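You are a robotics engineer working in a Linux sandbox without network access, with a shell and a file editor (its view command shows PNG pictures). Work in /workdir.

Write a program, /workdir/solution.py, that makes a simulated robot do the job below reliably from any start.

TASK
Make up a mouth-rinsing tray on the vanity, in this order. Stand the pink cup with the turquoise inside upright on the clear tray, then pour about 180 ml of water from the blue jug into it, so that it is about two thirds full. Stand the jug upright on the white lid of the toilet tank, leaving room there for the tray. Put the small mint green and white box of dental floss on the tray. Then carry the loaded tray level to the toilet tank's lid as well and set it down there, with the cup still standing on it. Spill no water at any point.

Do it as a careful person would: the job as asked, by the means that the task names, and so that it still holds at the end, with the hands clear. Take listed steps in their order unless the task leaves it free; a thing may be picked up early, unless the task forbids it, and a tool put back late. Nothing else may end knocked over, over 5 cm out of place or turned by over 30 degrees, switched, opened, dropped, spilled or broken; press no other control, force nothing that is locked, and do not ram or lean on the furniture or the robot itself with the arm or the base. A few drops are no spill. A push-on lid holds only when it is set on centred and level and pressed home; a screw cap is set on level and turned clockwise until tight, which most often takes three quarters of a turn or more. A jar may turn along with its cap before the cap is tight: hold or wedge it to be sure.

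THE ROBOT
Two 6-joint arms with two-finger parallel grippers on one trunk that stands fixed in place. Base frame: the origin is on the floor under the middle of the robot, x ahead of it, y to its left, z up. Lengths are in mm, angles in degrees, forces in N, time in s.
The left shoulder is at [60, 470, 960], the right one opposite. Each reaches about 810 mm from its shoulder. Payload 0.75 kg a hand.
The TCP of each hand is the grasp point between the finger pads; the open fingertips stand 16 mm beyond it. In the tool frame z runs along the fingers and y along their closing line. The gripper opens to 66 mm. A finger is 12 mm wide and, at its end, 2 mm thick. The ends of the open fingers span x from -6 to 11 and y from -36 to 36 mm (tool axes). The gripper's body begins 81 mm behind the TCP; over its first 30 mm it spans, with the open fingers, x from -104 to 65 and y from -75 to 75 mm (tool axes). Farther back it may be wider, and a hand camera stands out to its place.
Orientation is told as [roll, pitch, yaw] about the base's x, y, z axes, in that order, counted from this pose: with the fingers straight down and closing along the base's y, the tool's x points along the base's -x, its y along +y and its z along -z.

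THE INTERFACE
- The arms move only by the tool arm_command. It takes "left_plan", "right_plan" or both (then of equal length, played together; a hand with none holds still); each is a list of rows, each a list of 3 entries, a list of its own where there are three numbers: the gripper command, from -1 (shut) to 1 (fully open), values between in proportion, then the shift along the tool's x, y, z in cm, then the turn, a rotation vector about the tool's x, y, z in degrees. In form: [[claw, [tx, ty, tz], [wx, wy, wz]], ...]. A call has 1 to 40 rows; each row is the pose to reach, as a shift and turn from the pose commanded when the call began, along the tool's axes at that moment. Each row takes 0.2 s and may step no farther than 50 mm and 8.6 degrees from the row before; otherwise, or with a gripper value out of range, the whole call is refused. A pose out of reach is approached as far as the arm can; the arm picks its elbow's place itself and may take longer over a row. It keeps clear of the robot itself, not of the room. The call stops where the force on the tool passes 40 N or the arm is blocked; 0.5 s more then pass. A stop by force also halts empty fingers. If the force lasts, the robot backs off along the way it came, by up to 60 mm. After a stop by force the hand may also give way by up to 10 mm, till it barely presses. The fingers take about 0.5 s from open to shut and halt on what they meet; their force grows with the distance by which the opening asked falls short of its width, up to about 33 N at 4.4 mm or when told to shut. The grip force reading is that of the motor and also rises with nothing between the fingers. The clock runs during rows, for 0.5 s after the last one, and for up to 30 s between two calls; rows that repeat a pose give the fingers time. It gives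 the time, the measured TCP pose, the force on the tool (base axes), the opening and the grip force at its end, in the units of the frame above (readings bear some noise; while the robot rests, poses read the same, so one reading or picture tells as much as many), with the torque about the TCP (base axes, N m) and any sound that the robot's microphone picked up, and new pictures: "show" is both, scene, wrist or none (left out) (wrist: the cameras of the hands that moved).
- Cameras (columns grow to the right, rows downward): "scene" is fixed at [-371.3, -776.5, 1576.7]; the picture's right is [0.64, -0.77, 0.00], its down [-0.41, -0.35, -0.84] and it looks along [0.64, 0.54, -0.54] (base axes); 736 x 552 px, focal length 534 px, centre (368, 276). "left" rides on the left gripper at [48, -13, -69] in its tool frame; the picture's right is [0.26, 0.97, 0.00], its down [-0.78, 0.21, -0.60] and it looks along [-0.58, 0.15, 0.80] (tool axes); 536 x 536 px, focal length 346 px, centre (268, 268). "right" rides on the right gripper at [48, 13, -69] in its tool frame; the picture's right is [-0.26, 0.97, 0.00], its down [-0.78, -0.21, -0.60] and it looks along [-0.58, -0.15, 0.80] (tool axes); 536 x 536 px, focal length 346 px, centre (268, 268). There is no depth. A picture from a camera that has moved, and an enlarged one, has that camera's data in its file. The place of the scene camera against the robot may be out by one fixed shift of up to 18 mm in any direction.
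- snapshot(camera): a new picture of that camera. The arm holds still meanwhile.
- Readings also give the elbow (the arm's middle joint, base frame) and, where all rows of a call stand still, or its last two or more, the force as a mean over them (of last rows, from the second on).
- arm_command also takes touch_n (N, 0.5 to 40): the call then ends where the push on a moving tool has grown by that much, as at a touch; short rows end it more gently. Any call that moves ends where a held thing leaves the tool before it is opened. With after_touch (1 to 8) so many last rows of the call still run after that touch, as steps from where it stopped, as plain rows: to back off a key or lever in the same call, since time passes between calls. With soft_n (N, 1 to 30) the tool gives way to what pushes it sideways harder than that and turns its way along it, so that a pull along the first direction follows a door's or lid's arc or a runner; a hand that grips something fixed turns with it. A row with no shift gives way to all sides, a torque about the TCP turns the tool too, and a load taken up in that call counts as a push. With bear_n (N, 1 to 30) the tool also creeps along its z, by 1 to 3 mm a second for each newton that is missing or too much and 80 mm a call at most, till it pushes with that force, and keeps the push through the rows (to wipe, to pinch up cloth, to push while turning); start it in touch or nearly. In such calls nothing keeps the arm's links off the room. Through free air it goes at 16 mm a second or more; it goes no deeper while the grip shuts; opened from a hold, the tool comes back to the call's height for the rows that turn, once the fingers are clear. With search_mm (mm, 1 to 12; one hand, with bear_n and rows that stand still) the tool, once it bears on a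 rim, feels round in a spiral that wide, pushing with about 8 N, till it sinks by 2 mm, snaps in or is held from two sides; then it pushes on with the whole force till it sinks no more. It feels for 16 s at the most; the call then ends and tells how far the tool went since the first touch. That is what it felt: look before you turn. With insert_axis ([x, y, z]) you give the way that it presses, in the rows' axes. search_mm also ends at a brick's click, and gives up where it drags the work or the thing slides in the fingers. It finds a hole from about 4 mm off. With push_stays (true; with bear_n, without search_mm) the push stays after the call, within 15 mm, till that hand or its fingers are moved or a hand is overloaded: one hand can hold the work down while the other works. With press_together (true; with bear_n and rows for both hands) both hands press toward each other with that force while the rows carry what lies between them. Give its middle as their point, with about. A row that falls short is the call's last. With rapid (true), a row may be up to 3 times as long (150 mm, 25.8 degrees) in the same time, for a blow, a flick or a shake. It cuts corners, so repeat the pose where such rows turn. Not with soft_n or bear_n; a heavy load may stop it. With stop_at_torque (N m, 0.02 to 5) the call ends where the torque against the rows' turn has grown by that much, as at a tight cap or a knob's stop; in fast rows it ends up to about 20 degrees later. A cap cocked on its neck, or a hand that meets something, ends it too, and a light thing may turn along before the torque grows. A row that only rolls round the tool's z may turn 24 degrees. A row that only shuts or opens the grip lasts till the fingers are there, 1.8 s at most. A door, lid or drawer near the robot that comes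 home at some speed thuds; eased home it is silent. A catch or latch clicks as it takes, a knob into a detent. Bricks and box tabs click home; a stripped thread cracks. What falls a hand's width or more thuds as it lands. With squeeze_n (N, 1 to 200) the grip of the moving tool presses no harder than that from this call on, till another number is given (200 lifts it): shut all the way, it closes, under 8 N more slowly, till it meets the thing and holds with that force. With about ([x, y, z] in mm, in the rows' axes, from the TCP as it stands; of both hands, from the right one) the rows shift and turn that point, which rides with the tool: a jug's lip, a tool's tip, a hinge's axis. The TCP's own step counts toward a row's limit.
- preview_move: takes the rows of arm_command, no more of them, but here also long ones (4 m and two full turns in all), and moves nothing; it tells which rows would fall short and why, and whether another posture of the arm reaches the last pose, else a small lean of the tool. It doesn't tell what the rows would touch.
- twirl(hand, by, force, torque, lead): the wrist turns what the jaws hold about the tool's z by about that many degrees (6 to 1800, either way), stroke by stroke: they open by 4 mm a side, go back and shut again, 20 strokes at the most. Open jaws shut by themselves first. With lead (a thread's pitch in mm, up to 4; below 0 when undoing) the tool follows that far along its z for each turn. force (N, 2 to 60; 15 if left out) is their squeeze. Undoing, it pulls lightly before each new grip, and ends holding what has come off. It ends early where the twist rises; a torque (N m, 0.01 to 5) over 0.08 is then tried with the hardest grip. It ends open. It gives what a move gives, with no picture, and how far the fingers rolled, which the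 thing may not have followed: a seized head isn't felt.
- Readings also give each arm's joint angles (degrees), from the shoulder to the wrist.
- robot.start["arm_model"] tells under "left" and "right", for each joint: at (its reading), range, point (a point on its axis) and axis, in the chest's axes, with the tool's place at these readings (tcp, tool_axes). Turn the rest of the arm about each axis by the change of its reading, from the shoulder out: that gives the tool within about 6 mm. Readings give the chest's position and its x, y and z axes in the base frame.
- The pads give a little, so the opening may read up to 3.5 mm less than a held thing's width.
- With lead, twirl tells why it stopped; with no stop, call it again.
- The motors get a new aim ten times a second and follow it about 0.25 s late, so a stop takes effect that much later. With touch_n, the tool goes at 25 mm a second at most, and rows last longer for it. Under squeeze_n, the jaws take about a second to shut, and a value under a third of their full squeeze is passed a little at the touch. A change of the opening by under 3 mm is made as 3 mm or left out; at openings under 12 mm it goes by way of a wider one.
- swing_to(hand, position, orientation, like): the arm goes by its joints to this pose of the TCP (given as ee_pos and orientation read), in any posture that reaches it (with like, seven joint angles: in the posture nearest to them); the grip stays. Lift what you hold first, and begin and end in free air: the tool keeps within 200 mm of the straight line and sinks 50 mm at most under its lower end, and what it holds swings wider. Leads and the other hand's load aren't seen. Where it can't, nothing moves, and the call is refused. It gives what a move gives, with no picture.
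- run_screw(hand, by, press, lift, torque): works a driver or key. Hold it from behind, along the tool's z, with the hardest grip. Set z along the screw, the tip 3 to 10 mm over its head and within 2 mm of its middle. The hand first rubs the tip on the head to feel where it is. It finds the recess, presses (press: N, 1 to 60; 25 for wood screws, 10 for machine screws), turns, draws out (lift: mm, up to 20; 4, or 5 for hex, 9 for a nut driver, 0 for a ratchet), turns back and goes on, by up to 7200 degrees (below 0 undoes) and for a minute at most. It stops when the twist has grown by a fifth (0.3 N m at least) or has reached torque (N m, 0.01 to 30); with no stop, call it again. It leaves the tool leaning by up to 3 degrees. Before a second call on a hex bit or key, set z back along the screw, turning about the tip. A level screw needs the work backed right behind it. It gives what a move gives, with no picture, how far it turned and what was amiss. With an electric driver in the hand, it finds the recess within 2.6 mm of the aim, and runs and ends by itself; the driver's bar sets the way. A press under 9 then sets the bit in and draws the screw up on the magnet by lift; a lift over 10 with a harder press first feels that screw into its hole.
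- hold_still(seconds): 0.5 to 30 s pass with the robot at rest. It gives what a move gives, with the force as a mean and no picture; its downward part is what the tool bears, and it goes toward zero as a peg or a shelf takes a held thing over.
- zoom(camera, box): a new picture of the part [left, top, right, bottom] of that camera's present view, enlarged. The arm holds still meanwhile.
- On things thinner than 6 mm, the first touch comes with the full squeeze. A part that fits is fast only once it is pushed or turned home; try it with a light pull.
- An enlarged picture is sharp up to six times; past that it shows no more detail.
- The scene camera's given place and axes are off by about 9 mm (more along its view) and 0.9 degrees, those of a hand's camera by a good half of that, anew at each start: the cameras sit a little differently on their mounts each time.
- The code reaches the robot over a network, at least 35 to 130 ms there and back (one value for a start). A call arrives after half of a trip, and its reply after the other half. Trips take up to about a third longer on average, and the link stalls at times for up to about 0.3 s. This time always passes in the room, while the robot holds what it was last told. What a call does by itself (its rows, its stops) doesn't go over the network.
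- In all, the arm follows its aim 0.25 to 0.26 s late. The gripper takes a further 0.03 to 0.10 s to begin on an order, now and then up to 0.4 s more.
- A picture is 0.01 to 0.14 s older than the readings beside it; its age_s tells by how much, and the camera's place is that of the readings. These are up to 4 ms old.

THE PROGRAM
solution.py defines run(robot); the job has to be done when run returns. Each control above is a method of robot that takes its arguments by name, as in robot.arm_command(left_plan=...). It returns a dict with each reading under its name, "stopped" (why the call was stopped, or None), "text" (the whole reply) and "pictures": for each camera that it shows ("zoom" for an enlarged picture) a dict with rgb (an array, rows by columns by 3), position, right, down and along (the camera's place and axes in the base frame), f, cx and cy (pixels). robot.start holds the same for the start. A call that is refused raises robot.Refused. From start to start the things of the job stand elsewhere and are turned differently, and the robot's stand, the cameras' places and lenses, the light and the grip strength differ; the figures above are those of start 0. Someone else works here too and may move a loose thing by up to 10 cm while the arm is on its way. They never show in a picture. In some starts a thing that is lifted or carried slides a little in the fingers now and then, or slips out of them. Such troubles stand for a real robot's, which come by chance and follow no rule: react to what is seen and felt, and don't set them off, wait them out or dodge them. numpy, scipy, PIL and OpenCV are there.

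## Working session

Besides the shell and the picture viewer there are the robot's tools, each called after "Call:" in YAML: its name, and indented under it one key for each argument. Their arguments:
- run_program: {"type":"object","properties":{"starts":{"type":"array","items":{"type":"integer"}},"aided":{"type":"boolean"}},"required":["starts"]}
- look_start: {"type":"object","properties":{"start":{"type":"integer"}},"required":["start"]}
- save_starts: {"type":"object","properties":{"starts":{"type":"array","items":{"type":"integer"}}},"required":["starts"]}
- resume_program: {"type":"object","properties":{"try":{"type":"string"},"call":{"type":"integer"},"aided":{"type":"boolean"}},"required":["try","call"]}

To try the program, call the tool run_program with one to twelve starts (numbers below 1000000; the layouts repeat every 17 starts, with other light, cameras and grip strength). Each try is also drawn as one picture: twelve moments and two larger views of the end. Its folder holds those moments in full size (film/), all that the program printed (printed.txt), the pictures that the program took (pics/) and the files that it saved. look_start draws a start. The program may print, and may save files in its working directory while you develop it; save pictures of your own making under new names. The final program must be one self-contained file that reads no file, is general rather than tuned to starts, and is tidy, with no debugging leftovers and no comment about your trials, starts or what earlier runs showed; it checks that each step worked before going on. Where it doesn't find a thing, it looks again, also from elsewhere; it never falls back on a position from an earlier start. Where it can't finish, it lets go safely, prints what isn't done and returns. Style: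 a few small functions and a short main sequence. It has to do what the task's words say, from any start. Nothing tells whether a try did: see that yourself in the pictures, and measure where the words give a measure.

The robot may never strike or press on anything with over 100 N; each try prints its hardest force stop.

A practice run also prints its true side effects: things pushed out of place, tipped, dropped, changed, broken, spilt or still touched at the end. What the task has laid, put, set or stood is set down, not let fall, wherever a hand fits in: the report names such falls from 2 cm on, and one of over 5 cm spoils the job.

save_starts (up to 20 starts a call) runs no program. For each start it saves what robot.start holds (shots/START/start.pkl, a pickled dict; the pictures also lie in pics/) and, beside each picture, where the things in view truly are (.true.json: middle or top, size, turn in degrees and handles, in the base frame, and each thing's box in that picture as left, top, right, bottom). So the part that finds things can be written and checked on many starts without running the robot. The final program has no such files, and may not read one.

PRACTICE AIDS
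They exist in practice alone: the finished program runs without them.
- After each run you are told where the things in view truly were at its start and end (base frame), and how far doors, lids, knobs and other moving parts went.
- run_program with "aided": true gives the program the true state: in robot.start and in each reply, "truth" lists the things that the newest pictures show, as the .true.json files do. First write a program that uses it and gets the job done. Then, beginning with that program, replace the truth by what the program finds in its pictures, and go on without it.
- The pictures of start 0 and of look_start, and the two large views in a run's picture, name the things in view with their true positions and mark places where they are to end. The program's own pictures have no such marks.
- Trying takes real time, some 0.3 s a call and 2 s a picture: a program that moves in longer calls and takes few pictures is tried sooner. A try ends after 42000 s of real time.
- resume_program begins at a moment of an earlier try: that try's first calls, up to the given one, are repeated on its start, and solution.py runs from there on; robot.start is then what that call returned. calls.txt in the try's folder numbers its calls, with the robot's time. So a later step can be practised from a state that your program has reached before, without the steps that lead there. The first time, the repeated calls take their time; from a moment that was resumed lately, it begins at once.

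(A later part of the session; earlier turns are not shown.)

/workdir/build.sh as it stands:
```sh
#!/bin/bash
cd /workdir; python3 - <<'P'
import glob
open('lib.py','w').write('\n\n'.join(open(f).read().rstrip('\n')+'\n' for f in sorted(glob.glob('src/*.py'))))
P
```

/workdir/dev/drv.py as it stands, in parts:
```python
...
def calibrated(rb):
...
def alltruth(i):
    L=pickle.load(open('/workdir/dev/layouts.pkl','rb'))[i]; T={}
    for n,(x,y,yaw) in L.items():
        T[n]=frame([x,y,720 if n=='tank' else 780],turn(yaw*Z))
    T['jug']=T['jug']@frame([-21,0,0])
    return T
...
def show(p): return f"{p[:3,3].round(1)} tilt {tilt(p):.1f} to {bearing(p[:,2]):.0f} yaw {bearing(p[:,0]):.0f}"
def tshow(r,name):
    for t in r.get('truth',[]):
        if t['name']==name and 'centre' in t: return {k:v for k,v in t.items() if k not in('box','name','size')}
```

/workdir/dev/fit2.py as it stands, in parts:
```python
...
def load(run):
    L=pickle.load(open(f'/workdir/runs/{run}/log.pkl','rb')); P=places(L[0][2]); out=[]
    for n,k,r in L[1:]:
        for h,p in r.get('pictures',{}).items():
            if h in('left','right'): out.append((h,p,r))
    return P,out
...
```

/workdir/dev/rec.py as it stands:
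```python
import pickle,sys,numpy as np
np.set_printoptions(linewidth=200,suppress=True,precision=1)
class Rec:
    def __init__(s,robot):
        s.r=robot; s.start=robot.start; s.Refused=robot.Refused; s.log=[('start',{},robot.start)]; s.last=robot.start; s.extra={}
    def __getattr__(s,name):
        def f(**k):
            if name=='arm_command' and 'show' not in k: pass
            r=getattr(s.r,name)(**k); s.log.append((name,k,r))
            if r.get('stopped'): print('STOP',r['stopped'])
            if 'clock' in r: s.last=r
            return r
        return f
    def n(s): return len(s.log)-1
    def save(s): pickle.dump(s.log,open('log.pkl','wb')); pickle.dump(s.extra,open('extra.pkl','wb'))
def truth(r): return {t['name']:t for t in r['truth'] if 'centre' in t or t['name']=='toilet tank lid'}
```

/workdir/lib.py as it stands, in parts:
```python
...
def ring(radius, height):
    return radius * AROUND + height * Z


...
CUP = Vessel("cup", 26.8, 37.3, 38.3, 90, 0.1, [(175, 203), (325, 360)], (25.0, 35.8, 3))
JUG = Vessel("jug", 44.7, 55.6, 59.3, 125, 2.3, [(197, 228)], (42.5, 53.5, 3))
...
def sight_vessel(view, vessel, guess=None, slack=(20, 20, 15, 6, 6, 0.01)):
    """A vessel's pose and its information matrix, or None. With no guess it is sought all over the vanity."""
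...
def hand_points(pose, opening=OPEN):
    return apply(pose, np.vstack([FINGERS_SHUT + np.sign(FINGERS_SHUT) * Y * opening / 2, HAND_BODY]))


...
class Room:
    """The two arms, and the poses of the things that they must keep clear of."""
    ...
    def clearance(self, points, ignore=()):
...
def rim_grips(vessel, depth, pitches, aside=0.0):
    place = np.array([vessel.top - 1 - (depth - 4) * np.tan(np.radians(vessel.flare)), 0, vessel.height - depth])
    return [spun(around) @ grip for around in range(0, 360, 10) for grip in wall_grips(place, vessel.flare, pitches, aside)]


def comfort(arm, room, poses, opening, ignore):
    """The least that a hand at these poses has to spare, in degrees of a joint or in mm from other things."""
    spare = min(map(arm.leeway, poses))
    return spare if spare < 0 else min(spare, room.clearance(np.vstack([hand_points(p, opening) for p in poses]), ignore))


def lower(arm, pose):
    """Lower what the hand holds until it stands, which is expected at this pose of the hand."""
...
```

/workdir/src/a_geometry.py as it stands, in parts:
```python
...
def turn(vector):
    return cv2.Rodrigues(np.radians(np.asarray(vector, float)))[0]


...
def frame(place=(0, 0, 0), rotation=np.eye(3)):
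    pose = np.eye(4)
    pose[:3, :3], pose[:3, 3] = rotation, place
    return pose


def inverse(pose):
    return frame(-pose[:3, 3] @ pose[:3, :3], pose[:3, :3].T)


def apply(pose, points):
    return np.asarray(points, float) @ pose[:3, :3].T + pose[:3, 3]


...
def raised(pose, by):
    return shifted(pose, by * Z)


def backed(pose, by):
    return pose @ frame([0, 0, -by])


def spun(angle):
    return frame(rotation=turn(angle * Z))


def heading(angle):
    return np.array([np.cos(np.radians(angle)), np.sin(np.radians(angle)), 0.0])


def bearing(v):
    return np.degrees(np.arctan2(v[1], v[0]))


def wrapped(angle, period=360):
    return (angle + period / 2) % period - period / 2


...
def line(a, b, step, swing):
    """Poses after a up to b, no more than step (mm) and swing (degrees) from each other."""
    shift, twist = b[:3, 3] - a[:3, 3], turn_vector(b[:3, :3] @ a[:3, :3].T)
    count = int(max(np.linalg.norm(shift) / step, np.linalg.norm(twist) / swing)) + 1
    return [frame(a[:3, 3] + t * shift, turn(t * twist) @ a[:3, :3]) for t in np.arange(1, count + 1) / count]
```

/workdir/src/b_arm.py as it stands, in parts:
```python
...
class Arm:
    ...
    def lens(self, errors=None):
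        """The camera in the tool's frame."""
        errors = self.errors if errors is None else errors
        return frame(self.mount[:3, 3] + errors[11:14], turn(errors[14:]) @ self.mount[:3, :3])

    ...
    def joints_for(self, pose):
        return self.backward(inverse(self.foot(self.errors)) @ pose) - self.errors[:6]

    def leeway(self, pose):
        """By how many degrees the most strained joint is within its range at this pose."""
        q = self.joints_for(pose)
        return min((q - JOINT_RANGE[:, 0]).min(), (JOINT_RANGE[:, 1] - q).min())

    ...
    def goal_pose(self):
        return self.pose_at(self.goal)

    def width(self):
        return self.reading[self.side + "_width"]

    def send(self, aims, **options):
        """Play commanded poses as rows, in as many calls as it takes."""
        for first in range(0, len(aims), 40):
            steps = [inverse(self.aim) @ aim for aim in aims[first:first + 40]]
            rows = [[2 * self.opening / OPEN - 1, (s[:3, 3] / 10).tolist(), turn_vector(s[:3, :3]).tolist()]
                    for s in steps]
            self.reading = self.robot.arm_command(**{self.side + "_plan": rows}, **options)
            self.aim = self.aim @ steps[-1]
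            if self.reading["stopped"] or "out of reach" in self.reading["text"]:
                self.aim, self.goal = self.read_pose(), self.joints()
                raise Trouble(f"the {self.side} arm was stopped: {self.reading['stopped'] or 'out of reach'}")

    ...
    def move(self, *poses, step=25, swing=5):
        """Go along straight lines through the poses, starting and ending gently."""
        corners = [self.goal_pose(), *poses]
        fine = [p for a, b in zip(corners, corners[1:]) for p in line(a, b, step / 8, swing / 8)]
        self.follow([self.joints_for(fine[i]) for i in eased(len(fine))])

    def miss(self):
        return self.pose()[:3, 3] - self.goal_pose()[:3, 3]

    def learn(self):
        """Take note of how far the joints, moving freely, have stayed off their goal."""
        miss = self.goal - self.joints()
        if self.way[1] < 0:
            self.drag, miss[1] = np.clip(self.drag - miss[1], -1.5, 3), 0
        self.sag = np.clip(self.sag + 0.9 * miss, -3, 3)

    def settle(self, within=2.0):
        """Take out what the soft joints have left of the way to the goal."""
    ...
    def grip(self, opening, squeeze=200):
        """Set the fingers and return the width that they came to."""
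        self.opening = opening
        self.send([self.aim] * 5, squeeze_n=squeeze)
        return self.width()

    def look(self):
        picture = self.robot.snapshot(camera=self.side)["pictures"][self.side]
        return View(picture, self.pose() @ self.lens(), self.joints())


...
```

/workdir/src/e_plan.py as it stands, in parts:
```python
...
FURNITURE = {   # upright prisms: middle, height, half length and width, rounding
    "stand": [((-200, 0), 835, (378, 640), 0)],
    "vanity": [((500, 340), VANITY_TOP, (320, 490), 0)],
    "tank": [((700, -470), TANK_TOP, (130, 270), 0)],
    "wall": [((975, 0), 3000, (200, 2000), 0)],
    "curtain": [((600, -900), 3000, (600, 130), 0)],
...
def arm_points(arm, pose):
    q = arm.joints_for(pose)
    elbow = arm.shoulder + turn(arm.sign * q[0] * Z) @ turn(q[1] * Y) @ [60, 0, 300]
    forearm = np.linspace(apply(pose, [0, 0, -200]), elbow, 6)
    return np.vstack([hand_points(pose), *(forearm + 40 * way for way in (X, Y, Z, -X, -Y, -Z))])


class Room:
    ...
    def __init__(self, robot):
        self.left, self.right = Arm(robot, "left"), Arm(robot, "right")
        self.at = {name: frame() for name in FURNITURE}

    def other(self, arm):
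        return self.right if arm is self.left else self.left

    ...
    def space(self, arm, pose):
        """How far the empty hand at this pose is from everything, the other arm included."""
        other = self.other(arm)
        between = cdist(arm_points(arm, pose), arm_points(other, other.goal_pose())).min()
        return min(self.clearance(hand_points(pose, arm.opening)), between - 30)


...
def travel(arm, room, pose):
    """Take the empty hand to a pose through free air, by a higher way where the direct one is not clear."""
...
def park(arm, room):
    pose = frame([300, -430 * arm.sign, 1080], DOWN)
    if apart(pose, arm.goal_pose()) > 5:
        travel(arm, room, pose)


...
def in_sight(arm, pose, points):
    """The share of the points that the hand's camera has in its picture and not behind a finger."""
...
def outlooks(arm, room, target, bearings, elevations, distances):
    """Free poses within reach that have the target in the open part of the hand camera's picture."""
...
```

```bash
cd /workdir; python3 - <<'P'
s=open('src/a_geometry.py').read()
s=s.replace('''    return [frame(a[:3, 3] + t * shift, turn(t * twist) @ a[:3, :3]) for t in np.arange(1, count + 1) / count]''',
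'''    return [frame(b[:3, 3] - t * shift, turn(-t * twist) @ b[:3, :3]) for t in np.arange(count)[::-1] / count]''')
open('src/a_geometry.py','w').write(s)
s=open('src/b_arm.py').read()
s=s.replace('''            self.aim = self.aim @ steps[-1]''','''            self.aim = aims[first + len(rows) - 1]''')
open('src/b_arm.py','w').write(s)
P
./build.sh
cat > dev/study1.py <<'P'
import sys; sys.path[:0]=['/workdir/dev']
from drv import *
import types
np.set_printoptions(linewidth=200,suppress=True,precision=0)
for i in range(17):
    st=pickle.load(open(f'/workdir/shots/{i}/start.pkl','rb'))
    room=Room(types.SimpleNamespace(start=st)); T=alltruth(i)
    for n in('jug','tray','floss'): room.at[n]=T[n]
    room.at['cup']=frame(apply(T['tray'],[0,0,3]))
    out=[]
    for pitch in (20,30,40,50,60,70):
        c=[]
        for g in rim_grips(JUG,14,[pitch,-pitch],10):
            p=T['jug']@g
            if room.right.leeway(p)<3: continue
            hp=hand_points(p,26)
            # handle only
            loc=apply(inverse(T['jug']),hp); b=abs(loc[:,:2]-[78,0])-[19,9]; hd=np.maximum(np.hypot(*np.maximum(b,0).T),loc[:,2]-125).min()
            cf=min(hd+5,comfort(room.right,room,[p,backed(p,60),raised(p,50)],26,['jug']))
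            if cf>8: c.append((round(bearing(p[:3,3]-T['jug'][:3,3])),'U' if p[2,0]>0 else 'D',round(cf)))
        out.append(f"   p{pitch}: "+' '.join(f"{a}{u}{k}" for a,u,k in c))
    print(i,T['jug'][:2,3],round(bearing(T['jug'][:,0]))); print('\n'.join(out))
P
python3 dev/study1.py
```

```text
0 [515.  -3.] -99
   p20: 
   p30: -64U11 -54D11 146D12 156D15 156U15 166D16 166U16 176D15 176U15 -174D12 -174U12
   p40: -52D8 124D15 124U10 134D19 144D17 154D19 154U19 164D18 164U21 174D13 174U11 -176U11 -166U13
   p50: -31U9 103D9 103U9 113D20 123D9 153D9 153U9 163D11 163U13 173U10 -177U10 -167U9
   p60: 102D18 112D13
   p70: 91D9
1 [521. -20.] 180
   p20: 
   p30: -105U12 -105D12 -95U16 -95D15 -85U19 -85D19 -75U20 -75D20 -65U16 -65D15 -55D15 -45D10 135D10
   p40: -113U8 -103U11 -93U11 -93D13 -83U21 -83D18 -73U23 -73D23 -63U18 -63D18 -53D15 -43D18 113U11 123U10 133D8
   p50: -112U9 -102U10 -92U10 -82U13 -82D11 -72U17 -72D17 -32U9 -32D9 102U10 112U9
   p60: 
   p70: 
2 [514. -33.] 77
   p20: 153D9 153U9 163D13 163U13 173D14 173U14 -177D14 -177U14 -167D12 -167U12 -157D9 -157U9 -109U11 -109D11 -99U14 -99D14 -89U14 -89D14 -79U13 -79D13 -69U11
   p30: 122D8 122U8 132D16 142D21 152D24 152U15 162D25 162U25 172D25 172U25 -178D23 -178U23 -168D19 -168U19 -158D13 -158U13 -118U10 -118D10 -108U17 -108D17 -98U22 -98D22 -88U24 -88D24 -78U25 -78D25 -68U21 -68D21 -58D15 -48D15
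   p40: 110D15 110U13 120D22 120U16 130D16 140D13 150D15 150U15 160D21 160U21 170D28 170U28 -180D30 -180U30 -170D24 -170U24 -160D17 -160U17 -116U13 -116D13 -106U22 -106D22 -96U28 -96D28 -86U32 -86D32 -76U23 -76D23 -66U17 -66D17 -56U11 -56D13 -46D14 -36U10 -36D14
   p50: 109D14 109U11 119D9 119U9 159D15 159U15 169D26 169U26 179D30 179U30 -171D27 -171U27 -161D19 -161U19 -115U15 -115D15 -105U25 -105D25 -95U26 -95D29 -85U28 -85D30 -75U19 -75D19 -65U9 -65D9
   p60: 108D12 158D18 158U18 168D29 168U29 178D28 178U28 -172D24 -172U24 -162D16 -162U16 -114U16 -114D16 -104D22 -94U13 -94D27 -84U20 -84D30 -74U22 -74D22 -64U11 -64D11 -24U12 -24D12
   p70: 107D10 117D10 117U10 147D14 147U14 157D24 157U24 167D29 167U29 177D25 177U25 -173D21 -173U21 -163D10 -163U10 -113U11 -113D13 -103D19 -93D24 -83D27 -73D28 -63U18 -63D18 -53U9 -23U15 -23D15
3 [521. -20.] 180
   p20: 
   p30: -105U12 -105D12 -95U16 -95D15 -85U19 -85D19 -75U20 -75D20 -65U16 -65D15 -55D15 -45D10 135D10
   p40: -113U8 -103U11 -93U11 -93D13 -83U21 -83D18 -73U23 -73D23 -63U18 -63D18 -53D15 -43D18 113U11 123U10 133D8
   p50: -112U9 -102U10 -92U10 -82U13 -82D11 -72U17 -72D17 -32U9 -32D9 102U10 112U9
   p60: 
   p70: 
4 [517.   6.] 86
   p20: 
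   p30: 151D10 151U9 161D12 161U12 171D12 171U12 -179D10 -179U10 -89U10 -89D10 -79U12 -79D12 -69U12 -69D12 -59U10 -59D10
   p40: 129D15 139D19 149D19 149U16 159D23 159U23 169D23 169U23 179D20 179U20 -171D14 -171U14 -97U14 -97D14 -87U20 -87D20 -77U23 -77D23 -67U23 -67D23 -57U17 -57D19 -47D19 -37D14
   p50: 118D14 118U11 158D14 158U14 168D24 168U24 178D26 178U26 -172D19 -172U19 -162D9 -162U9 -106U8 -106D8 -96U19 -96D19 -86U26 -86D26 -76U25 -76D25 -66U14 -66D14
   p60: 117D8 117U8 157D14 157U14 167D25 167U25 177D24 177U24 -173D20 -173U20 -163D11 -163U11 -105D11 -95D20 -85D24 -75U26 -75D26 -65U14 -65D14
   p70: 116D10 116U9 146D9 146U9 156D19 156U19 166D25 166U25 176D22 176U22 -174D17 -174U17 -164D10 -164U10 -94D9 -84D19 -74U16 -74D25 -64U18 -64D20 -54U9 -54D9 -24U10 -24D10
5 [521. -20.] 180
   p20: 
   p30: -105U12 -105D12 -95U16 -95D15 -85U19 -85D19 -75U20 -75D20 -65U16 -65D15 -55D15 -45D10 135D10
   p40: -113U8 -103U11 -93U11 -93D13 -83U21 -83D18 -73U23 -73D23 -63U18 -63D18 -53D15 -43D18 113U11 123U10 133D8
   p50: -112U9 -102U10 -92U10 -82U13 -82D11 -72U17 -72D17 -32U9 -32D9 102U10 112U9
   p60: 
   p70: 
6 [521. -20.] 180
   p20: 
   p30: -105U12 -105D12 -95U16 -95D15 -85U19 -85D19 -75U20 -75D20 -65U16 -65D15 -55D15 -45D10 135D10
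   p40: -113U8 -103U11 -93U11 -93D13 -83U21 -83D18 -73U23 -73D23 -63U18 -63D18 -53D15 -43D18 113U11 123U10 133D8
   p50: -112U9 -102U10 -92U10 -82U13 -82D11 -72U17 -72D17 -32U9 -32D9 102U10 112U9
   p60: 
   p70: 
7 [521.  30.] 180
   p20: 
   p30: 
   p40: -83U11 -83D11 -73U15 -73D15 -63U16 -63D16 -53U10 -53D14 -43D10
   p50: -92U10 -82U13 -82D11 -72U21 -72D21 -62U14 -62D14 -32U10 -32D10 122U9
   p60: 
   p70: 
8 [518. -62.] 93
   p20: 139D12 149D17 159D20 159U20 169D21 169U21 179D21 179U21 -171D20 -171U20 -161D17 -161U17 -151D13 -151U13 -133U9 -133D9 -123U14 -123D14 -113U18 -113D18 -103U21 -103D21 -93U21 -93D21 -83U21 -83D19 -73U18
   p30: 118D11 118U8 128D20 138D27 148D27 148U12 158D29 158U29 168D31 168U31 178D30 178U30 -172D26 -172U26 -162D22 -162U22 -152D15 -152U15 -122U17 -122D17 -112U23 -112D23 -102U27 -102D27 -92U30 -92D30 -82U31 -82D31 -72U24 -72D23 -62U8 -62D15 -52D15
   p40: 116D9 126D15 136D11 146D12 146U12 156D18 156U18 166D25 166U25 176D34 176U34 -174D31 -174U31 -164D25 -164U25 -154D16 -154U16 -120U12 -120D19 -110U23 -110D27 -100U29 -100D32 -90U32 -90D32 -80U23 -80D23 -70U16 -70D16 -60U11 -60D11 -50D12 -40U9 -40D16
   p50: 155D12 155U12 165D23 165U23 175D33 175U33 -175D30 -175U30 -165D26 -165U26 -155D9 -155U9 -119U16 -119D20 -109U26 -109D27 -99U28 -99D31 -89U31 -89D31 -79U20 -79D20 -69U10 -69D10
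   p60: 154D16 154U16 164D27 164U27 174D32 174U32 -176D28 -176U28 -166D23 -166U23 -156D10 -156U10 -118D19 -108D23 -98D27 -88U12 -88D32 -78U24 -78D24 -68U13 -68D13 -28U10 -28D10
   p70: 143D11 143U14 153D23 153U23 163D31 163U31 173D28 173U28 -177D24 -177U24 -167D19 -167U19 -97D9 -87U9 -87D27 -77U16 -77D30 -67U21 -67D21 -57U12 -27U14 -27D14
9 [521. -20.] 180
   p20: 
   p30: -105U12 -105D12 -95U16 -95D15 -85U19 -85D19 -75U20 -75D20 -65U16 -65D15 -55D15 -45D10 135D10
   p40: -113U8 -103U11 -93U11 -93D13 -83U21 -83D18 -73U23 -73D23 -63U18 -63D18 -53D15 -43D18 113U11 123U10 133D8
   p50: -112U9 -102U10 -92U10 -82U13 -82D11 -72U17 -72D17 -32U9 -32D9 102U10 112U9
   p60: 
   p70: 
10 [521. -44.] 97
   p20: 153D11 153U11 163D14 163U14 173D15 173U15 -177D15 -177U15 -167D13 -167U13 -157D10 -157U10 -119U9 -119D9 -109U13 -109D13 -99U15 -99D15 -89U15 -89D15 -79U14 -79D10 -69U12
   p30: 122D11 132D18 142D22 152D25 152U17 162D26 162U26 172D26 172U26 -178D24 -178U24 -168D20 -168U20 -158D14 -158U14 -118U12 -118D12 -108U19 -108D19 -98U23 -98D23 -88U26 -88D26 -78U26 -78D26 -68U19 -68D15 -58D15 -48D15
   p40: 120D9 130D15 140D13 150D15 150U15 160D21 160U21 170D29 170U29 -180D30 -180U30 -170D25 -170U25 -160D17 -160U17 -116U11 -116D15 -106U11 -106D24 -96U18 -96D30 -86U24 -86D30 -76U22 -76D22 -66U16 -66D16 -56U9 -56D13 -46D14
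   p50: 159D16 159U16 169D27 169U27 179D30 179U30 -171D27 -171U27 -161D16 -161U16 -115D17 -105U10 -105D26 -95U22 -95D30 -85U28 -85D28 -75U18 -75D18
   p60: 158D19 158U19 168D30 168U30 178D28 178U28 -172D24 -172U24 -162D11 -162U11 -114D18 -104D21 -94D21 -84D25 -74D21 -64U9 -64D9
   p70: 157D23 157U21 167D29 167U29 177D25 177U25 -173D21 -173U21 -163D11 -163U11 -83D9 -73U8 -73D22 -63U14 -63D17 -53U9 -23U12 -23D12
11 [521.  30.] 180
   p20: 
   p30: 
   p40: -83U11 -83D11 -73U15 -73D15 -63U16 -63D16 -53U10 -53D14 -43D10
   p50: -92U10 -82U13 -82D11 -72U21 -72D21 -62U14 -62D14 -32U10 -32D10 122U9
   p60: 
   p70: 
12 [571.  30.] 180
   p20: 
   p30: 
   p40: 
   p50: -72D9
   p60: 
   p70: 
13 [571. -20.] 180
   p20: 
   p30: 
   p40: -93U9 -93D9 -83U13 -83D13 -73U9 -73D13 133D8
   p50: -92U10 -82U13 -82D11 -72D10 112U9 122U9
   p60: 
   p70: 
14 [517.  49.] 94
   p20: 
   p30: 
   p40: 157D10 157U10 167D9 167U9 -69U9 -69D9 -59U10 -59D10
   p50: 126D10 156D14 156U14 166D20 166U20 176D16 176U16 -88U9 -88D9 -78U16 -78D16 -68U20 -68D20 -58U13 -58D13
   p60: 155D9 155U9 165D21 165U21 175D20 175U20 -175D13 -175U13 -87D14 -77D20 -67U17 -67D20 -57U8 -57D8
   p70: 154D10 154U10 164D21 164U21 174D18 174U18 -176D13 -176U13 -76D9 -66U13 -66D21 -56U12 -56D12
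15 [568.  67.] -94
   p20: 
   p30: 
   p40: 
   p50: 
   p60: 
   p70: 
16 [521.  30.] 180
   p20: 
   p30: 
   p40: -83U11 -83D11 -73U15 -73D15 -63U16 -63D16 -53U10 -53D14 -43D10
   p50: -92U10 -82U13 -82D11 -72U21 -72D21 -62U14 -62D14 -32U10 -32D10 122U9
   p60: 
   p70: 
```

```bash
cd /workdir; cat > dev/study2.py <<'P'
import sys; sys.path[:0]=['/workdir/dev']
from drv import *
import types
np.set_printoptions(linewidth=200,suppress=True,precision=0)
st=pickle.load(open(f'/workdir/shots/0/start.pkl','rb')); print(st['arm_model']['right'])
for i in (12,15):
    room=Room(types.SimpleNamespace(start=st)); T=alltruth(i)
    for n in('jug','tray','floss'): room.at[n]=T[n]
    room.at['cup']=frame(apply(T['tray'],[0,0,3]))
    for pitch in (40,50,60,70,80):
        for g in rim_grips(JUG,14,[pitch,-pitch],10):
            p=T['jug']@g
            if room.right.joints_for(p)[2]<38 or (p[2,0]<0): continue
            hp=hand_points(p,26)
            loc=apply(inverse(T['jug']),hp); b=abs(loc[:,:2]-[78,0])-[19,9]; hd=np.maximum(np.hypot(*np.maximum(b,0).T),loc[:,2]-125).min()
            if hd<0: continue
            print(i,pitch,round(bearing(p[:3,3]-T['jug'][:3,3])),room.right.joints_for(p),room.right.joints_for(raised(p,50)),'handle',round(hd),'clear',round(room.clearance(hp,['jug'])),round(room.clearance(hand_points(backed(p,60),26),['jug'])),round(room.clearance(hand_points(p@spun(180),26),['jug'])))
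P
python3 dev/study2.py
```

```text
{'at': [38.84, 0.36, 0.0, 86.33, 0.1, 93.81, 38.74], 'range': [[-175.0, 175.0], [-104.0, 70.0], [0.0, 0.0], [2.0, 178.0], [-175.0, 175.0], [-105.0, 126.0], [-175.0, 175.0]], 'point': [[60.0, -470.0, -48.0], [60.0, -470.0, 0.0], [60.0, -470.0, 0.0], [107.9, -431.5, 299.6], [263.4, -306.2, 311.2], [341.1, -243.6, 317.0], [340.3, -244.1, 212.2]], 'axis': [[0.0, 0.0, 1.0], [-0.6271, 0.7789, 0.0], [0.0, 0.0, 0.0], [-0.6271, 0.7789, 0.0], [0.7776, 0.6261, 0.0578], [-0.6272, 0.7788, 0.0018], [-0.0078, -0.004, -1.0]], 'slides': [False, False, False, False, False, False, False], 'tcp': [339.6, -244.4, 117.2], 'tool_axes': [[-1.0, -0.0011, 0.007], [-0.0011, 1.0, -0.004], [-0.007, -0.004, -1.0]]}
12 40 173 [ 40.  57.  39.  32.  57. 117.] [ 40.  56.  30.  29.  65. 123.] handle 0 clear 27 31 27
12 40 -83 [  48.   57.   40.  -31.   56. -119.] [  48.   56.   31.  -29.   64. -124.] handle 16 clear 21 59 22
12 40 -73 [  46.   55.   43.  -25.   48. -131.] [  46.   53.   36.  -23.   56. -136.] handle 19 clear 9 46 13
12 40 -63 [  43.   54.   44.  -16.   44. -147.] [  43.   53.   37.  -14.   52. -150.] handle 29 clear -1 34 2
12 40 -53 [  41.   56.   40.   -5.   44. -165.] [  41.   55.   32.   -4.   52. -166.] handle 32 clear -12 21 -8
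12 40 143 [ 48.  56.  41.   6.  43. 163.] [ 48.  55.  33.   5.  52. 164.] handle 3 clear 42 65 42
12 40 153 [ 45.  54.  44.  17.  44. 145.] [ 45.  53.  37.  15.  52. 148.] handle 0 clear 38 55 38
12 40 163 [ 43.  55.  43.  26.  49. 129.] [ 43.  53.  36.  24.  57. 134.] handle 0 clear 34 45 34
12 50 172 [ 38.  54.  50.  48.  49. 102.] [ 38.  51.  45.  44.  54. 109.] handle 0 clear 25 29 25
12 50 -178 [36. 59. 39. 49. 61. 97.] [ 36.  57.  33.  46.  67. 104.] handle 0 clear 10 5 10
12 50 -92 [ 52.  58.  41. -49.  60. -97.] [  52.   56.   35.  -46.   65. -104.] handle 5 clear 25 29 28
12 50 -82 [  50.   53.   50.  -48.   48. -103.] [  50.   51.   46.  -44.   53. -110.] handle 8 clear 18 34 21
12 50 -72 [  47.   51.   55.  -44.   37. -113.] [  47.   48.   51.  -38.   42. -120.] handle 16 clear 7 51 10
12 50 -62 [  44.   50.   57.  -33.   29. -130.] [  44.   47.   53.  -28.   35. -137.] handle 18 clear -4 38 0
12 50 -52 [  42.   51.   55.  -14.   24. -156.] [  42.   48.   52.  -11.   31. -159.] handle 18 clear -12 26 -10
12 50 -42 [ 39.  53.  51.   9.  26. 175.] [ 39.  50.  46.   8.  33. 177.] handle 26 clear -20 13 -19
12 50 -32 [ 37.  58.  42.  25.  34. 154.] [ 37.  56.  36.  21.  41. 159.] handle 38 clear -32 2 -32
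12 50 122 [  52.   57.   43.  -23.   33. -156.] [  52.   55.   38.  -20.   40. -161.] handle 4 clear 28 28 51
12 50 132 [  50.   53.   52.   -7.   26. -178.] [  50.   50.   47.   -5.   33. -180.] handle 0 clear 53 54 54
12 50 142 [ 47.  51.  56.  17.  25. 152.] [ 47.  48.  52.  13.  31. 156.] handle 0 clear 48 69 48
12 50 152 [ 44.  50.  57.  35.  30. 127.] [ 44.  47.  53.  29.  36. 134.] handle 0 clear 42 61 42
12 50 162 [ 41.  51.  55.  45.  38. 112.] [ 41.  48.  51.  39.  44. 119.] handle 0 clear 36 47 36
12 60 171 [37. 54. 56. 67. 46. 85.] [37. 50. 53. 62. 49. 93.] handle 0 clear 24 27 24
12 60 -179 [34. 59. 45. 63. 60. 85.] [34. 56. 42. 60. 63. 91.] handle 0 clear 7 1 7
12 60 -91 [ 54.  58.  47. -64.  58. -85.] [ 54.  55.  44. -60.  61. -91.] handle 1 clear 24 25 26
12 60 -81 [ 52.  53.  57. -67.  45. -85.] [ 52.  49.  54. -62.  48. -93.] handle 1 clear 17 28 19
12 60 -71 [ 49.  50.  63. -70.  33. -88.] [ 49.  46.  60. -61.  35. -98.] handle 3 clear 5 30 8
12 60 -61 [ 46.  49.  65. -69.  21. -95.] [  46.   45.   63.  -55.   24. -110.] handle 3 clear -5 43 -3
12 60 -51 [  42.   49.   65.  -52.   10. -118.] [  42.   45.   63.  -33.   15. -138.] handle 13 clear -14 30 -12
12 60 -41 [ 39.  51.  61.  23.   9. 161.] [ 39.  47.  59.  13.  15. 171.] handle 26 clear -21 17 -19
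12 60 -31 [ 36.  54.  54.  50.  19. 129.] [ 36.  51.  52.  39.  23. 141.] handle 33 clear -31 0 -31
12 60 -21 [ 34.  60.  43.  53.  32. 122.] [ 34.  57.  39.  45.  36. 131.] handle 38 clear -40 -16 -40
12 60 111 [  54.   59.   44.  -53.   30. -123.] [  54.   56.   41.  -45.   34. -132.] handle 0 clear 17 17 42
12 60 121 [  52.   54.   55.  -49.   17. -131.] [  52.   50.   53.  -37.   22. -143.] handle 0 clear 31 30 48
12 60 131 [  49.   50.   62.  -14.    8. -171.] [  49.   46.   60.   -8.   14. -177.] handle 0 clear 31 51 36
12 60 141 [ 46.  49.  65.  56.  11. 113.] [ 46.  45.  63.  37.  16. 133.] handle 0 clear 31 51 36
12 60 151 [43. 49. 65. 69. 22. 94.] [ 43.  45.  63.  56.  25. 108.] handle 0 clear 32 59 45
12 60 161 [40. 50. 62. 69. 34. 88.] [40. 46. 60. 61. 37. 98.] handle 0 clear 37 49 37
12 70 170 [35. 55. 59. 84. 49. 69.] [35. 50. 58. 79. 50. 77.] handle 0 clear 23 24 23
12 70 -180 [33. 61. 47. 77. 61. 74.] [33. 57. 46. 74. 63. 80.] handle 0 clear 5 -3 5
12 70 -90 [ 55.  60.  49. -78.  60. -73.] [ 55.  56.  48. -75.  61. -80.] handle 0 clear 23 -11 25
12 70 -80 [ 53.  55.  60. -85.  47. -69.] [ 53.  50.  59. -80.  48. -76.] handle 0 clear 16 -9 18
12 70 -70 [ 50.  51.  67. -95.  36. -64.] [ 50.  46.  66. -87.  35. -74.] handle 0 clear 4 21 6
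12 70 -60 [  46.   50.   70. -108.   24.  -56.] [ 46.  45.  69. -95.  23. -70.] handle 0 clear -6 36 -4
12 70 -50 [  43.   50.   70. -133.   14.  -37.] [  43.   45.   69. -110.   11.  -60.] handle 12 clear -15 33 -13
12 70 -40 [ 39.  51.  68. 165.   9.  19.] [ 39.  46.  67. 141.   4.  44.] handle 20 clear -22 20 -20
12 70 -30 [ 36.  54.  62. 108.  15.  71.] [36. 49. 61. 87. 15. 93.] handle 30 clear -27 8 -25
12 70 -20 [34. 59. 52. 86. 26. 89.] [ 34.  54.  50.  75.  27. 102.] handle 41 clear -45 -18 -45
12 70 110 [ 55.  58.  53. -88.  25. -88.] [  55.   54.   52.  -76.   26. -101.] handle 0 clear 12 -7 31
12 70 120 [  52.   53.   63. -112.   14.  -68.] [ 52.  49.  62. -89.  13. -92.] handle 0 clear 11 27 31
12 70 130 [  49.   51.   68. -175.    9.  -10.] [  49.   46.   67. -167.    3.  -19.] handle 0 clear 15 27 34
12 70 140 [ 45.  50.  70. 128.  15.  41.] [ 45.  45.  70. 107.  13.  63.] handle 0 clear 22 33 37
12 70 150 [ 42.  50.  70. 106.  26.  57.] [42. 45. 69. 94. 25. 71.] handle 0 clear 33 59 46
12 70 160 [38. 52. 66. 93. 37. 64.] [38. 47. 65. 86. 37. 74.] handle 0 clear 37 48 37
12 80 170 [35. 58. 60. 98. 54. 57.] [35. 53. 60. 95. 54. 63.] handle 0 clear 20 22 21
12 80 180 [32. 64. 47. 89. 65. 66.] [32. 59. 48. 87. 65. 71.] handle 0 clear 4 -6 4
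12 80 -90 [ 56.  63.  49. -90.  64. -64.] [ 56.  58.  50. -87.  64. -70.] handle 0 clear 8 -11 15
12 80 -80 [  54.   58.   61. -100.   53.  -56.] [ 54.  52.  61. -96.  52. -62.] handle 0 clear 5 -4 17
12 80 -70 [  51.   54.   68. -112.   43.  -47.] [  51.   49.   69. -107.   41.  -54.] handle 0 clear 4 8 5
12 80 -60 [  47.   52.   72. -129.   34.  -35.] [  47.   47.   72. -123.   31.  -43.] handle 0 clear -6 8 -5
12 80 -50 [  43.   52.   73. -152.   27.  -18.] [  43.   46.   73. -147.   23.  -24.] handle 9 clear -15 31 -14
12 80 -40 [ 40.  53.  71. 177.  24.   8.] [ 40.  48.  71. 176.  18.   8.] handle 21 clear -22 23 -21
12 80 -30 [ 36.  56.  65. 144.  25.  36.] [ 36.  50.  65. 136.  21.  45.] handle 32 clear -27 10 -26
12 80 -20 [ 34.  60.  56. 117.  30.  60.] [ 34.  55.  56. 109.  29.  69.] handle 41 clear -39 -10 -39
12 80 -10 [31. 68. 40. 96. 39. 79.] [31. 63. 41. 91. 39. 86.] handle 50 clear -59 -39 -59
12 80 100 [ 57.  67.  43. -99.  38. -77.] [ 57.  61.  43. -93.  37. -84.] handle 0 clear 8 -16 15
12 80 110 [  55.   60.   57. -120.   30.  -57.] [  55.   54.   58. -111.   27.  -67.] handle 0 clear 6 -4 15
12 80 120 [  52.   55.   66. -148.   24.  -33.] [  52.   50.   66. -141.   20.  -41.] handle 0 clear 5 5 24
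12 80 130 [ 49.  53.  71. 179.  24.  -4.] [ 49.  47.  71. 178.  19.  -4.] handle 0 clear 3 3 32
12 80 140 [ 45.  52.  73. 149.  28.  20.] [ 45.  46.  73. 143.  24.  27.] handle 0 clear 20 27 34
12 80 150 [ 41.  53.  72. 127.  35.  37.] [ 41.  47.  72. 120.  32.  45.] handle 0 clear 20 31 42
12 80 160 [ 38.  55.  67. 111.  44.  48.] [ 38.  49.  68. 105.  43.  56.] handle 0 clear 20 31 35
15 50 -66 [  48.   58.   42.  -35.   39. -126.] [  48.   56.   36.  -30.   45. -132.] handle 0 clear 3 31 6
15 50 -56 [  46.   57.   43.  -22.   33. -145.] [  46.   55.   37.  -18.   40. -149.] handle 0 clear -7 33 -4
15 50 -46 [  43.   59.   39.   -4.   32. -168.] [  43.   58.   32.   -3.   40. -169.] handle 0 clear -14 21 -12
15 50 138 [ 51.  60.  38.   2.  32. 171.] [ 51.  58.  31.   1.  40. 171.] handle 18 clear 20 26 32
15 50 148 [ 48.  57.  42.  20.  32. 147.] [ 48.  55.  37.  17.  40. 151.] handle 18 clear 36 52 36
15 50 158 [ 45.  58.  42.  34.  38. 128.] [ 45.  55.  37.  29.  45. 134.] handle 16 clear 36 55 36
15 60 -75 [ 52.  58.  46. -62.  43. -95.] [  52.   55.   43.  -56.   46. -103.] handle 0 clear 1 1 15
15 60 -65 [  50.   55.   52.  -61.   30. -101.] [  50.   52.   50.  -52.   34. -111.] handle 0 clear 1 10 4
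15 60 -55 [  46.   54.   54.  -51.   20. -116.] [  46.   51.   51.  -40.   24. -128.] handle 0 clear -8 37 -6
15 60 -45 [  43.   55.   52.  -17.   13. -155.] [  43.   52.   49.  -12.   19. -161.] handle 0 clear -16 25 -14
15 60 -35 [ 40.  58.  46.  26.  17. 157.] [ 40.  55.  43.  19.  23. 164.] handle 0 clear -22 12 -20
15 60 127 [  53.   59.   45.  -28.   18. -154.] [  53.   56.   42.  -21.   24. -161.] handle 26 clear -4 -4 31
15 60 137 [ 50.  56.  52.  12.  13. 161.] [ 50.  52.  49.   8.  19. 165.] handle 13 clear 21 25 21
15 60 147 [ 47.  54.  54.  49.  19. 118.] [ 47.  51.  51.  38.  23. 131.] handle 3 clear 21 44 21
15 60 157 [ 44.  55.  53.  60.  29. 102.] [ 44.  51.  50.  51.  33. 112.] handle 3 clear 21 47 21
15 60 167 [41. 58. 47. 62. 41. 95.] [ 41.  54.  44.  56.  45. 104.] handle 1 clear 25 38 25
15 70 -84 [ 56.  65.  39. -75.  56. -81.] [ 56.  61.  37. -72.  58. -87.] handle 0 clear -11 -12 23
15 70 -74 [ 54.  59.  51. -82.  43. -76.] [ 54.  55.  50. -76.  44. -84.] handle 0 clear -4 -9 13
15 70 -64 [ 51.  56.  58. -90.  31. -72.] [ 51.  51.  57. -81.  31. -83.] handle 0 clear 1 7 2
15 70 -54 [  47.   55.   60. -102.   19.  -66.] [ 47.  50.  59. -84.  18. -84.] handle 0 clear -9 34 -7
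15 70 -44 [  44.   55.   59. -127.    7.  -45.] [ 44.  50.  58. -76.   6. -96.] handle 0 clear -17 28 -15
15 70 -34 [ 41.  57.  55. 105.   7.  78.] [ 41.  53.  53.  61.   8. 122.] handle 0 clear -22 15 -21
15 70 -24 [ 38.  62.  45.  78.  19. 101.] [ 38.  58.  44.  64.  21. 116.] handle 0 clear -34 -4 -34
15 70 116 [  56.   63.   44.  -77.   21. -102.] [  56.   59.   42.  -63.   23. -116.] handle 30 clear -21 -22 30
15 70 126 [  53.   58.   54. -100.    8.  -83.] [  53.   53.   53.  -63.    9. -120.] handle 20 clear -6 -6 17
15 70 136 [ 50.  55.  59. 135.   6.  38.] [ 50.  51.  58.  71.   4. 102.] handle 12 clear 13 18 16
15 70 146 [ 46.  54.  60. 103.  17.  64.] [46. 50. 59. 85. 17. 84.] handle 0 clear 6 27 6
15 70 156 [43. 56. 58. 92. 29. 71.] [43. 51. 57. 81. 30. 83.] handle 0 clear 8 31 8
15 70 166 [40. 58. 52. 83. 41. 75.] [40. 54. 51. 77. 42. 84.] handle 0 clear 11 36 26
15 70 176 [37. 64. 41. 76. 54. 80.] [37. 60. 39. 72. 56. 87.] handle 0 clear 15 11 15
15 80 -84 [ 57.  68.  39. -89.  59. -70.] [ 57.  63.  40. -86.  59. -76.] handle 0 clear -2 -18 10
15 80 -74 [ 55.  62.  53. -99.  47. -61.] [ 55.  56.  53. -95.  47. -67.] handle 0 clear 3 -24 10
15 80 -64 [  51.   58.   60. -112.   37.  -51.] [  51.   53.   60. -106.   35.  -59.] handle 0 clear 1 0 2
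15 80 -54 [  48.   57.   63. -131.   28.  -37.] [  48.   51.   63. -123.   25.  -46.] handle 0 clear -9 8 -8
15 80 -44 [  44.   57.   62. -159.   21.  -13.] [  44.   52.   63. -153.   16.  -20.] handle 0 clear -17 12 -16
15 80 -34 [ 41.  59.  58. 161.  18.  23.] [ 41.  54.  59. 154.  14.  30.] handle 0 clear -23 18 -22
15 80 -24 [ 38.  63.  50. 122.  22.  57.] [ 38.  58.  50. 111.  20.  69.] handle 0 clear -28 4 -28
15 80 116 [  56.   64.   49. -119.   23.  -61.] [  56.   58.   49. -108.   21.  -72.] handle 32 clear -9 -13 3
15 80 126 [  53.   59.   58. -156.   18.  -27.] [  53.   54.   58. -148.   14.  -35.] handle 21 clear -2 -2 3
15 80 136 [ 49.  57.  62. 163.  20.  10.] [ 49.  52.  63. 158.  15.  15.] handle 9 clear -4 1 -4
15 80 146 [ 46.  57.  63. 133.  27.  35.] [ 46.  51.  63. 125.  24.  44.] handle 0 clear -4 1 -4
15 80 156 [ 42.  58.  60. 114.  36.  49.] [ 42.  53.  61. 107.  34.  58.] handle 0 clear -2 31 9
15 80 166 [ 39.  61.  54. 100.  46.  60.] [39. 56. 54. 96. 46. 66.] handle 0 clear 9 31 25
15 80 176 [36. 67. 41. 90. 58. 69.] [36. 62. 42. 87. 58. 75.] handle 0 clear 13 8 13
```

```bash
cd /workdir; cat > src/g_pour.py <<'P'
# ---------------------------------------------------------------- pouring

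def pouring(cup, towards, lip, angle):
    """The pose of the jug, tipped by angle towards a bearing over the point of its rim at bearing lip."""
    back = np.interp(angle, (0, 25), (52, 12))
    height = np.interp(angle, (0, 25, 40, 50, 60, 70), (85, 66, 42, 33, 26, 21))
    place = cup[:3, 3] - back * heading(towards) + (CUP.height + height) * Z
    return frame(place, turn(towards * Z) @ turn(angle * Y)) @ frame([-JUG.top, 0, -JUG.height]) @ spun(-lip)


def unblocked(eye, points, blockers, gap=12):
    """The share of the points whose lines to the eye pass clear of the blockers."""
    ways = (points - eye) / np.linalg.norm(points - eye, axis=1, keepdims=True)
    off = np.sum((blockers - eye) ** 2, axis=1) - (ways @ (blockers - eye).T) ** 2
    return np.mean(off.min(1) > gap ** 2)
P
python3 - <<'P'
s=open('/workdir/src/e_plan.py').read()
s=s.replace('''        self.at = {name: frame() for name in FURNITURE}
''','''        self.at = {name: frame() for name in FURNITURE}
        self.reserved = np.zeros((0, 3))        # points that the other arm and its load are yet to pass
''')
s=s.replace('''arm_points(other, other.goal_pose())).min()''','''np.vstack([arm_points(other, other.goal_pose()), self.reserved])).min()''')
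open('/workdir/src/e_plan.py','w').write(s)
P
./build.sh
cat > solution.py <<'P'
import sys
sys.path[:0]=['/workdir','/workdir/dev']
from drv import *
PITCH,DEPTH=40,14
def run(robot):
    rb=Rec(robot)
    try: body(rb)
    finally: rb.save()
def body(rb):
    left,right,room=calibrated(rb)
    park(right,room)
    cup=room.at['cup']; tray=room.at['tray']
    spot=frame(apply(tray,[0,0,4]))
    best=max(((g,spot@spun(a)) for g in rim_grips(CUP,6,(0,15,-15)) if g[2,0]>=-0.01 and left.leeway(cup@g)>5 for a in range(0,360,20)),
        key=lambda c:comfort(left,room,[cup@c[0],backed(cup@c[0],50),c[1]@c[0],raised(c[1]@c[0],50)],26,['cup']))
    g,spot=best
    travel(left,room,backed(cup@g,55)); left.learn()
    cup=frame(sight_vessel(left.look(),CUP,cup,(20,20,1,.1,.1,.01))[0][:3,3],cup[:3,:3])
    left.grip(26); left.move(backed(cup@g,25),step=12); left.learn(); left.move(cup@g,step=8); left.settle()
    left.grip(0,20); left.move(raised(cup@g,50),step=12); left.move(raised(spot@g,50)); lower(left,spot@g)
    left.grip(26); left.move(backed(left.goal_pose(),55),step=12); left.grip(66)
    cup=room.at['cup']=frame(sight_vessel(left.look(),CUP,spot,(20,20,1,.1,.1,.01))[0][:3,3])
    park(left,room)
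    jug=room.at['jug']; cands=[]
    for g in rim_grips(JUG,DEPTH,[PITCH,-PITCH],14):
        p=jug@g
        if p[2,0]<0: continue
        c=comfort(right,room,[p,backed(p,60),raised(p,50)],30,['jug'])
        lip=bearing(g[:3,3])+180
        if c<5 or abs(wrapped(lip))<40 or abs(wrapped(lip-180))<60: continue
        for L in range(60,180,15):
            cands.append((min(c,comfort(right,room,[pouring(cup,L,lip,a)@g for a in(0,25,45,65,80)],8,['jug','cup'])),L,lip,g))
    c,L,lip,g=max(cands,key=lambda c:c[0]); print('plan',c,L,lip,bearing((jug@g)[:3,3]-jug[:3,3]),[right.joints_for(pouring(cup,L,lip,a)@g).round().tolist() for a in(0,25,45,65,80)])
    travel(right,room,backed(jug@g,65)); right.learn()
    s=sight_vessel(right.look(),JUG,jug,(20,20,1,.1,.1,.01)); print(rb.n(),'jug seen',s and show(s[0]),show(jug))
    if s: jug=frame(s[0][:3,3],jug[:3,:3])
    right.grip(34); right.move(backed(jug@g,25),step=12); right.learn(); right.move(jug@g,step=8); right.settle(); right.look()
    print('width',right.grip(0),tshow(rb.last,'bath jug'))
    right.move(raised(jug@g,60),step=8); print('miss',right.miss(),right.width()); right.learn(); right.look()
    del room.at['jug']
    P=[pouring(cup,L,lip,a) for a in(0,12,25,45,65,80)]
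    sweep=[np.vstack([arm_points(right,p@g),apply(p,np.vstack([ring(58,125),ring(52,80),ring(48,40),ring(45,0)])[::2])]) for p in P]
    room.reserved=np.vstack(sweep)
    def merit(pose):
        eye=(pose@left.lens())[:3,3]; b=bearing(eye-cup[:3,3])
        wall=apply(cup,[33*heading(b+180+d)+z*Z for d in range(-75,76,15) for z in (45,68)])
        return unblocked(eye,wall,np.vstack(sweep[3:5]))+in_sight(left,pose,apply(cup,ring(38,90)))+0.5*in_sight(left,pose,apply(P[3],np.vstack(JUG.parts)[::6]))+min(room.space(left,pose),60)/200
    poses=list(outlooks(left,room,cup[:3,3]+90*Z,range(0,360,15),(50,60),(190,230)))
    pose=max(poses,key=merit); print('watch',len(poses),merit(pose),bearing((pose@left.lens())[:3,3]-cup[:3,3]))
    travel(left,room,pose); room.reserved=np.zeros((0,3))
    v=left.look(); s=sight_vessel(v,CUP,cup,(20,20,3,.1,.1,.01)); print(rb.n(),'cup',s and show(s[0]),show(cup)); cup=frame(s[0][:3,3]); rb.extra['cup']=cup
    right.move(pouring(cup,L,lip,0)@g); right.learn()
    last=0
    for a in [0,12,25,35,40,44,46,48,50,52,54,56,58,60,62,64,66,68]:
        right.move(*[pouring(cup,L,lip,b)@g for b in np.linspace(last,a,int((a-last)/4)+2)[1:]],step=12,swing=2); last=a
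        right.learn(); rb.hold_still(seconds=1)
        v=left.look(); exp=right.pose()@inverse(g); s=sight_vessel(v,JUG,exp)
        print(a,rb.n(),'w',right.width(),'miss',right.miss(),'F',right.reading['right_ft_force'],'| exp',show(exp),'| seen',s and show(s[0]),tshow(rb.log[-1][2],'bath jug'),tshow(rb.log[-1][2],'rinsing cup') if a>60 else '')
        if s and a in(0,25,40): g=inverse(s[0])@right.pose()
    right.move(*[pouring(cup,L,lip,b)@g for b in np.linspace(last,0,18)[1:]],step=20,swing=4); left.look(); right.look()
P
```

```text
(no output)
```

Call:
run_program:
  starts: [2]
  aided: true

```text
start 2: the program crashed; ended at 70 s after 32 calls; force stops 0; side effects: bath jug is still touched; picture: runs/008_start2/film.png
truly, at the start (base frame, mm): rinsing cup middle [271.0, 169.0, 825.0], turned 48.0 degrees; clear tray top [290.0, -47.0, 783.0], turned -168.0 degrees; bath jug middle [519.0, -13.0, 843.0], turned 77.0 degrees; toilet tank lid top [676.0, -493.0, 720.0], turned -90.0 degrees; dental floss box middle [263.0, 295.0, 798.0], turned 135.0 degrees; clear tray middle [290.0, -47.0, 794.0], turned -168.0 degrees; floss box lid middle [263.0, 295.0, 822.0], turned to -0.0 degrees (shut 0.0, open 140.0); nail remover bottle cap middle [656.0, -19.0, 906.0], turned -90.0 degrees; serum bottle cap middle [687.0, -21.0, 947.0], turned -90.0 degrees
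truly, at the end (base frame, mm): rinsing cup middle [296.0, -58.0, 829.0], turned -8.0 degrees; clear tray top [290.0, -47.0, 783.0], turned -168.0 degrees; bath jug middle [525.0, -10.0, 885.0], turned 69.0 degrees; toilet tank lid top [676.0, -493.0, 720.0], turned -90.0 degrees; clear tray middle [290.0, -47.0, 794.0], turned -168.0 degrees; nail remover bottle cap middle [656.0, -19.0, 906.0], turned -90.0 degrees; tea tree oil bottle cap middle [670.0, -64.0, 924.0], turned -90.0 degrees; argan oil bottle cap middle [666.0, -108.0, 941.0], turned -90.0 degrees; serum bottle cap middle [687.0, -21.0, 947.0], turned -90.0 degrees; nail remover bottle middle [656.0, -19.0, 847.0], turned -90.0 degrees; tea tree oil bottle middle [670.0, -64.0, 856.0], turned -90.0 degrees; argan oil bottle middle [666.0, -108.0, 872.0], turned -90.0 degrees; serum bottle middle [687.0, -21.0, 870.0], turned -90.0 degrees; aloe gel bottle cap middle [702.0, -119.0, 967.0], turned -90.0 degrees; face wash tube middle [663.0, 42.0, 869.0], turned -98.0 degrees; aloe gel bottle middle [702.0, -119.0, 880.0], turned -90.0 degrees
truly, parts that move: floss box lid turns from 0 (shut) to 140 (open) degrees: -0 at the start, -0 to -0 on the way, -0 at the end; basin stopper slides from 0 (shut) to 10 (open) mm: 0 at the start, 0 to 0 on the way, 0 at the end; basin cold tap turns from 0 (shut) to 80 (open) degrees: 0 at the start, 0 to 0 on the way, 0 at the end
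   lower -6 [1.3 0.7 0.1]
   lower -2 [ 1.2  0.4 -0.2]
   lower 2 [ 1.2 -0.   1.1]
   lower 6 [ 1.7 -0.9  4.9]
   lower 10 [ 2.1 -2.1  8.8]
plan 10.775235617329884 105 69.51335400630644 -33.48664599369358 [[58.0, -6.0, 130.0, -53.0, 37.0, -92.0], [71.0, 7.0, 111.0, -55.0, 68.0, -100.0], [76.0, 18.0, 101.0, -60.0, 84.0, -108.0], [79.0, 29.0, 90.0, -67.0, 100.0, -120.0], [81.0, 37.0, 81.0, -75.0, 109.0, -132.0]]
24 jug seen [516.  -30.1 781.2] tilt 0.1 to -117 yaw 77 [514.3 -33.5 780. ] tilt 0.0 to 0 yaw 77
width 7.2 {'centre': [529.0, -7.0, 844.0], 'yaw': 69.0, 'tilt': 2, 'foot_top_z': [779.0, 910.0]}
miss [ -4.    2.  -15.8] 7.2
Traceback (most recent call last):
  File "solution.py", line 7, in run
    try: body(rb)
         ~~~~^^^^
  File "solution.py", line 49, in body
    pose=max(poses,key=merit); print('watch',len(poses),merit(pose),bearing((pose@left.lens())[:3,3]-cup[:3,3]))
ValueError: max() iterable argument is empty
```

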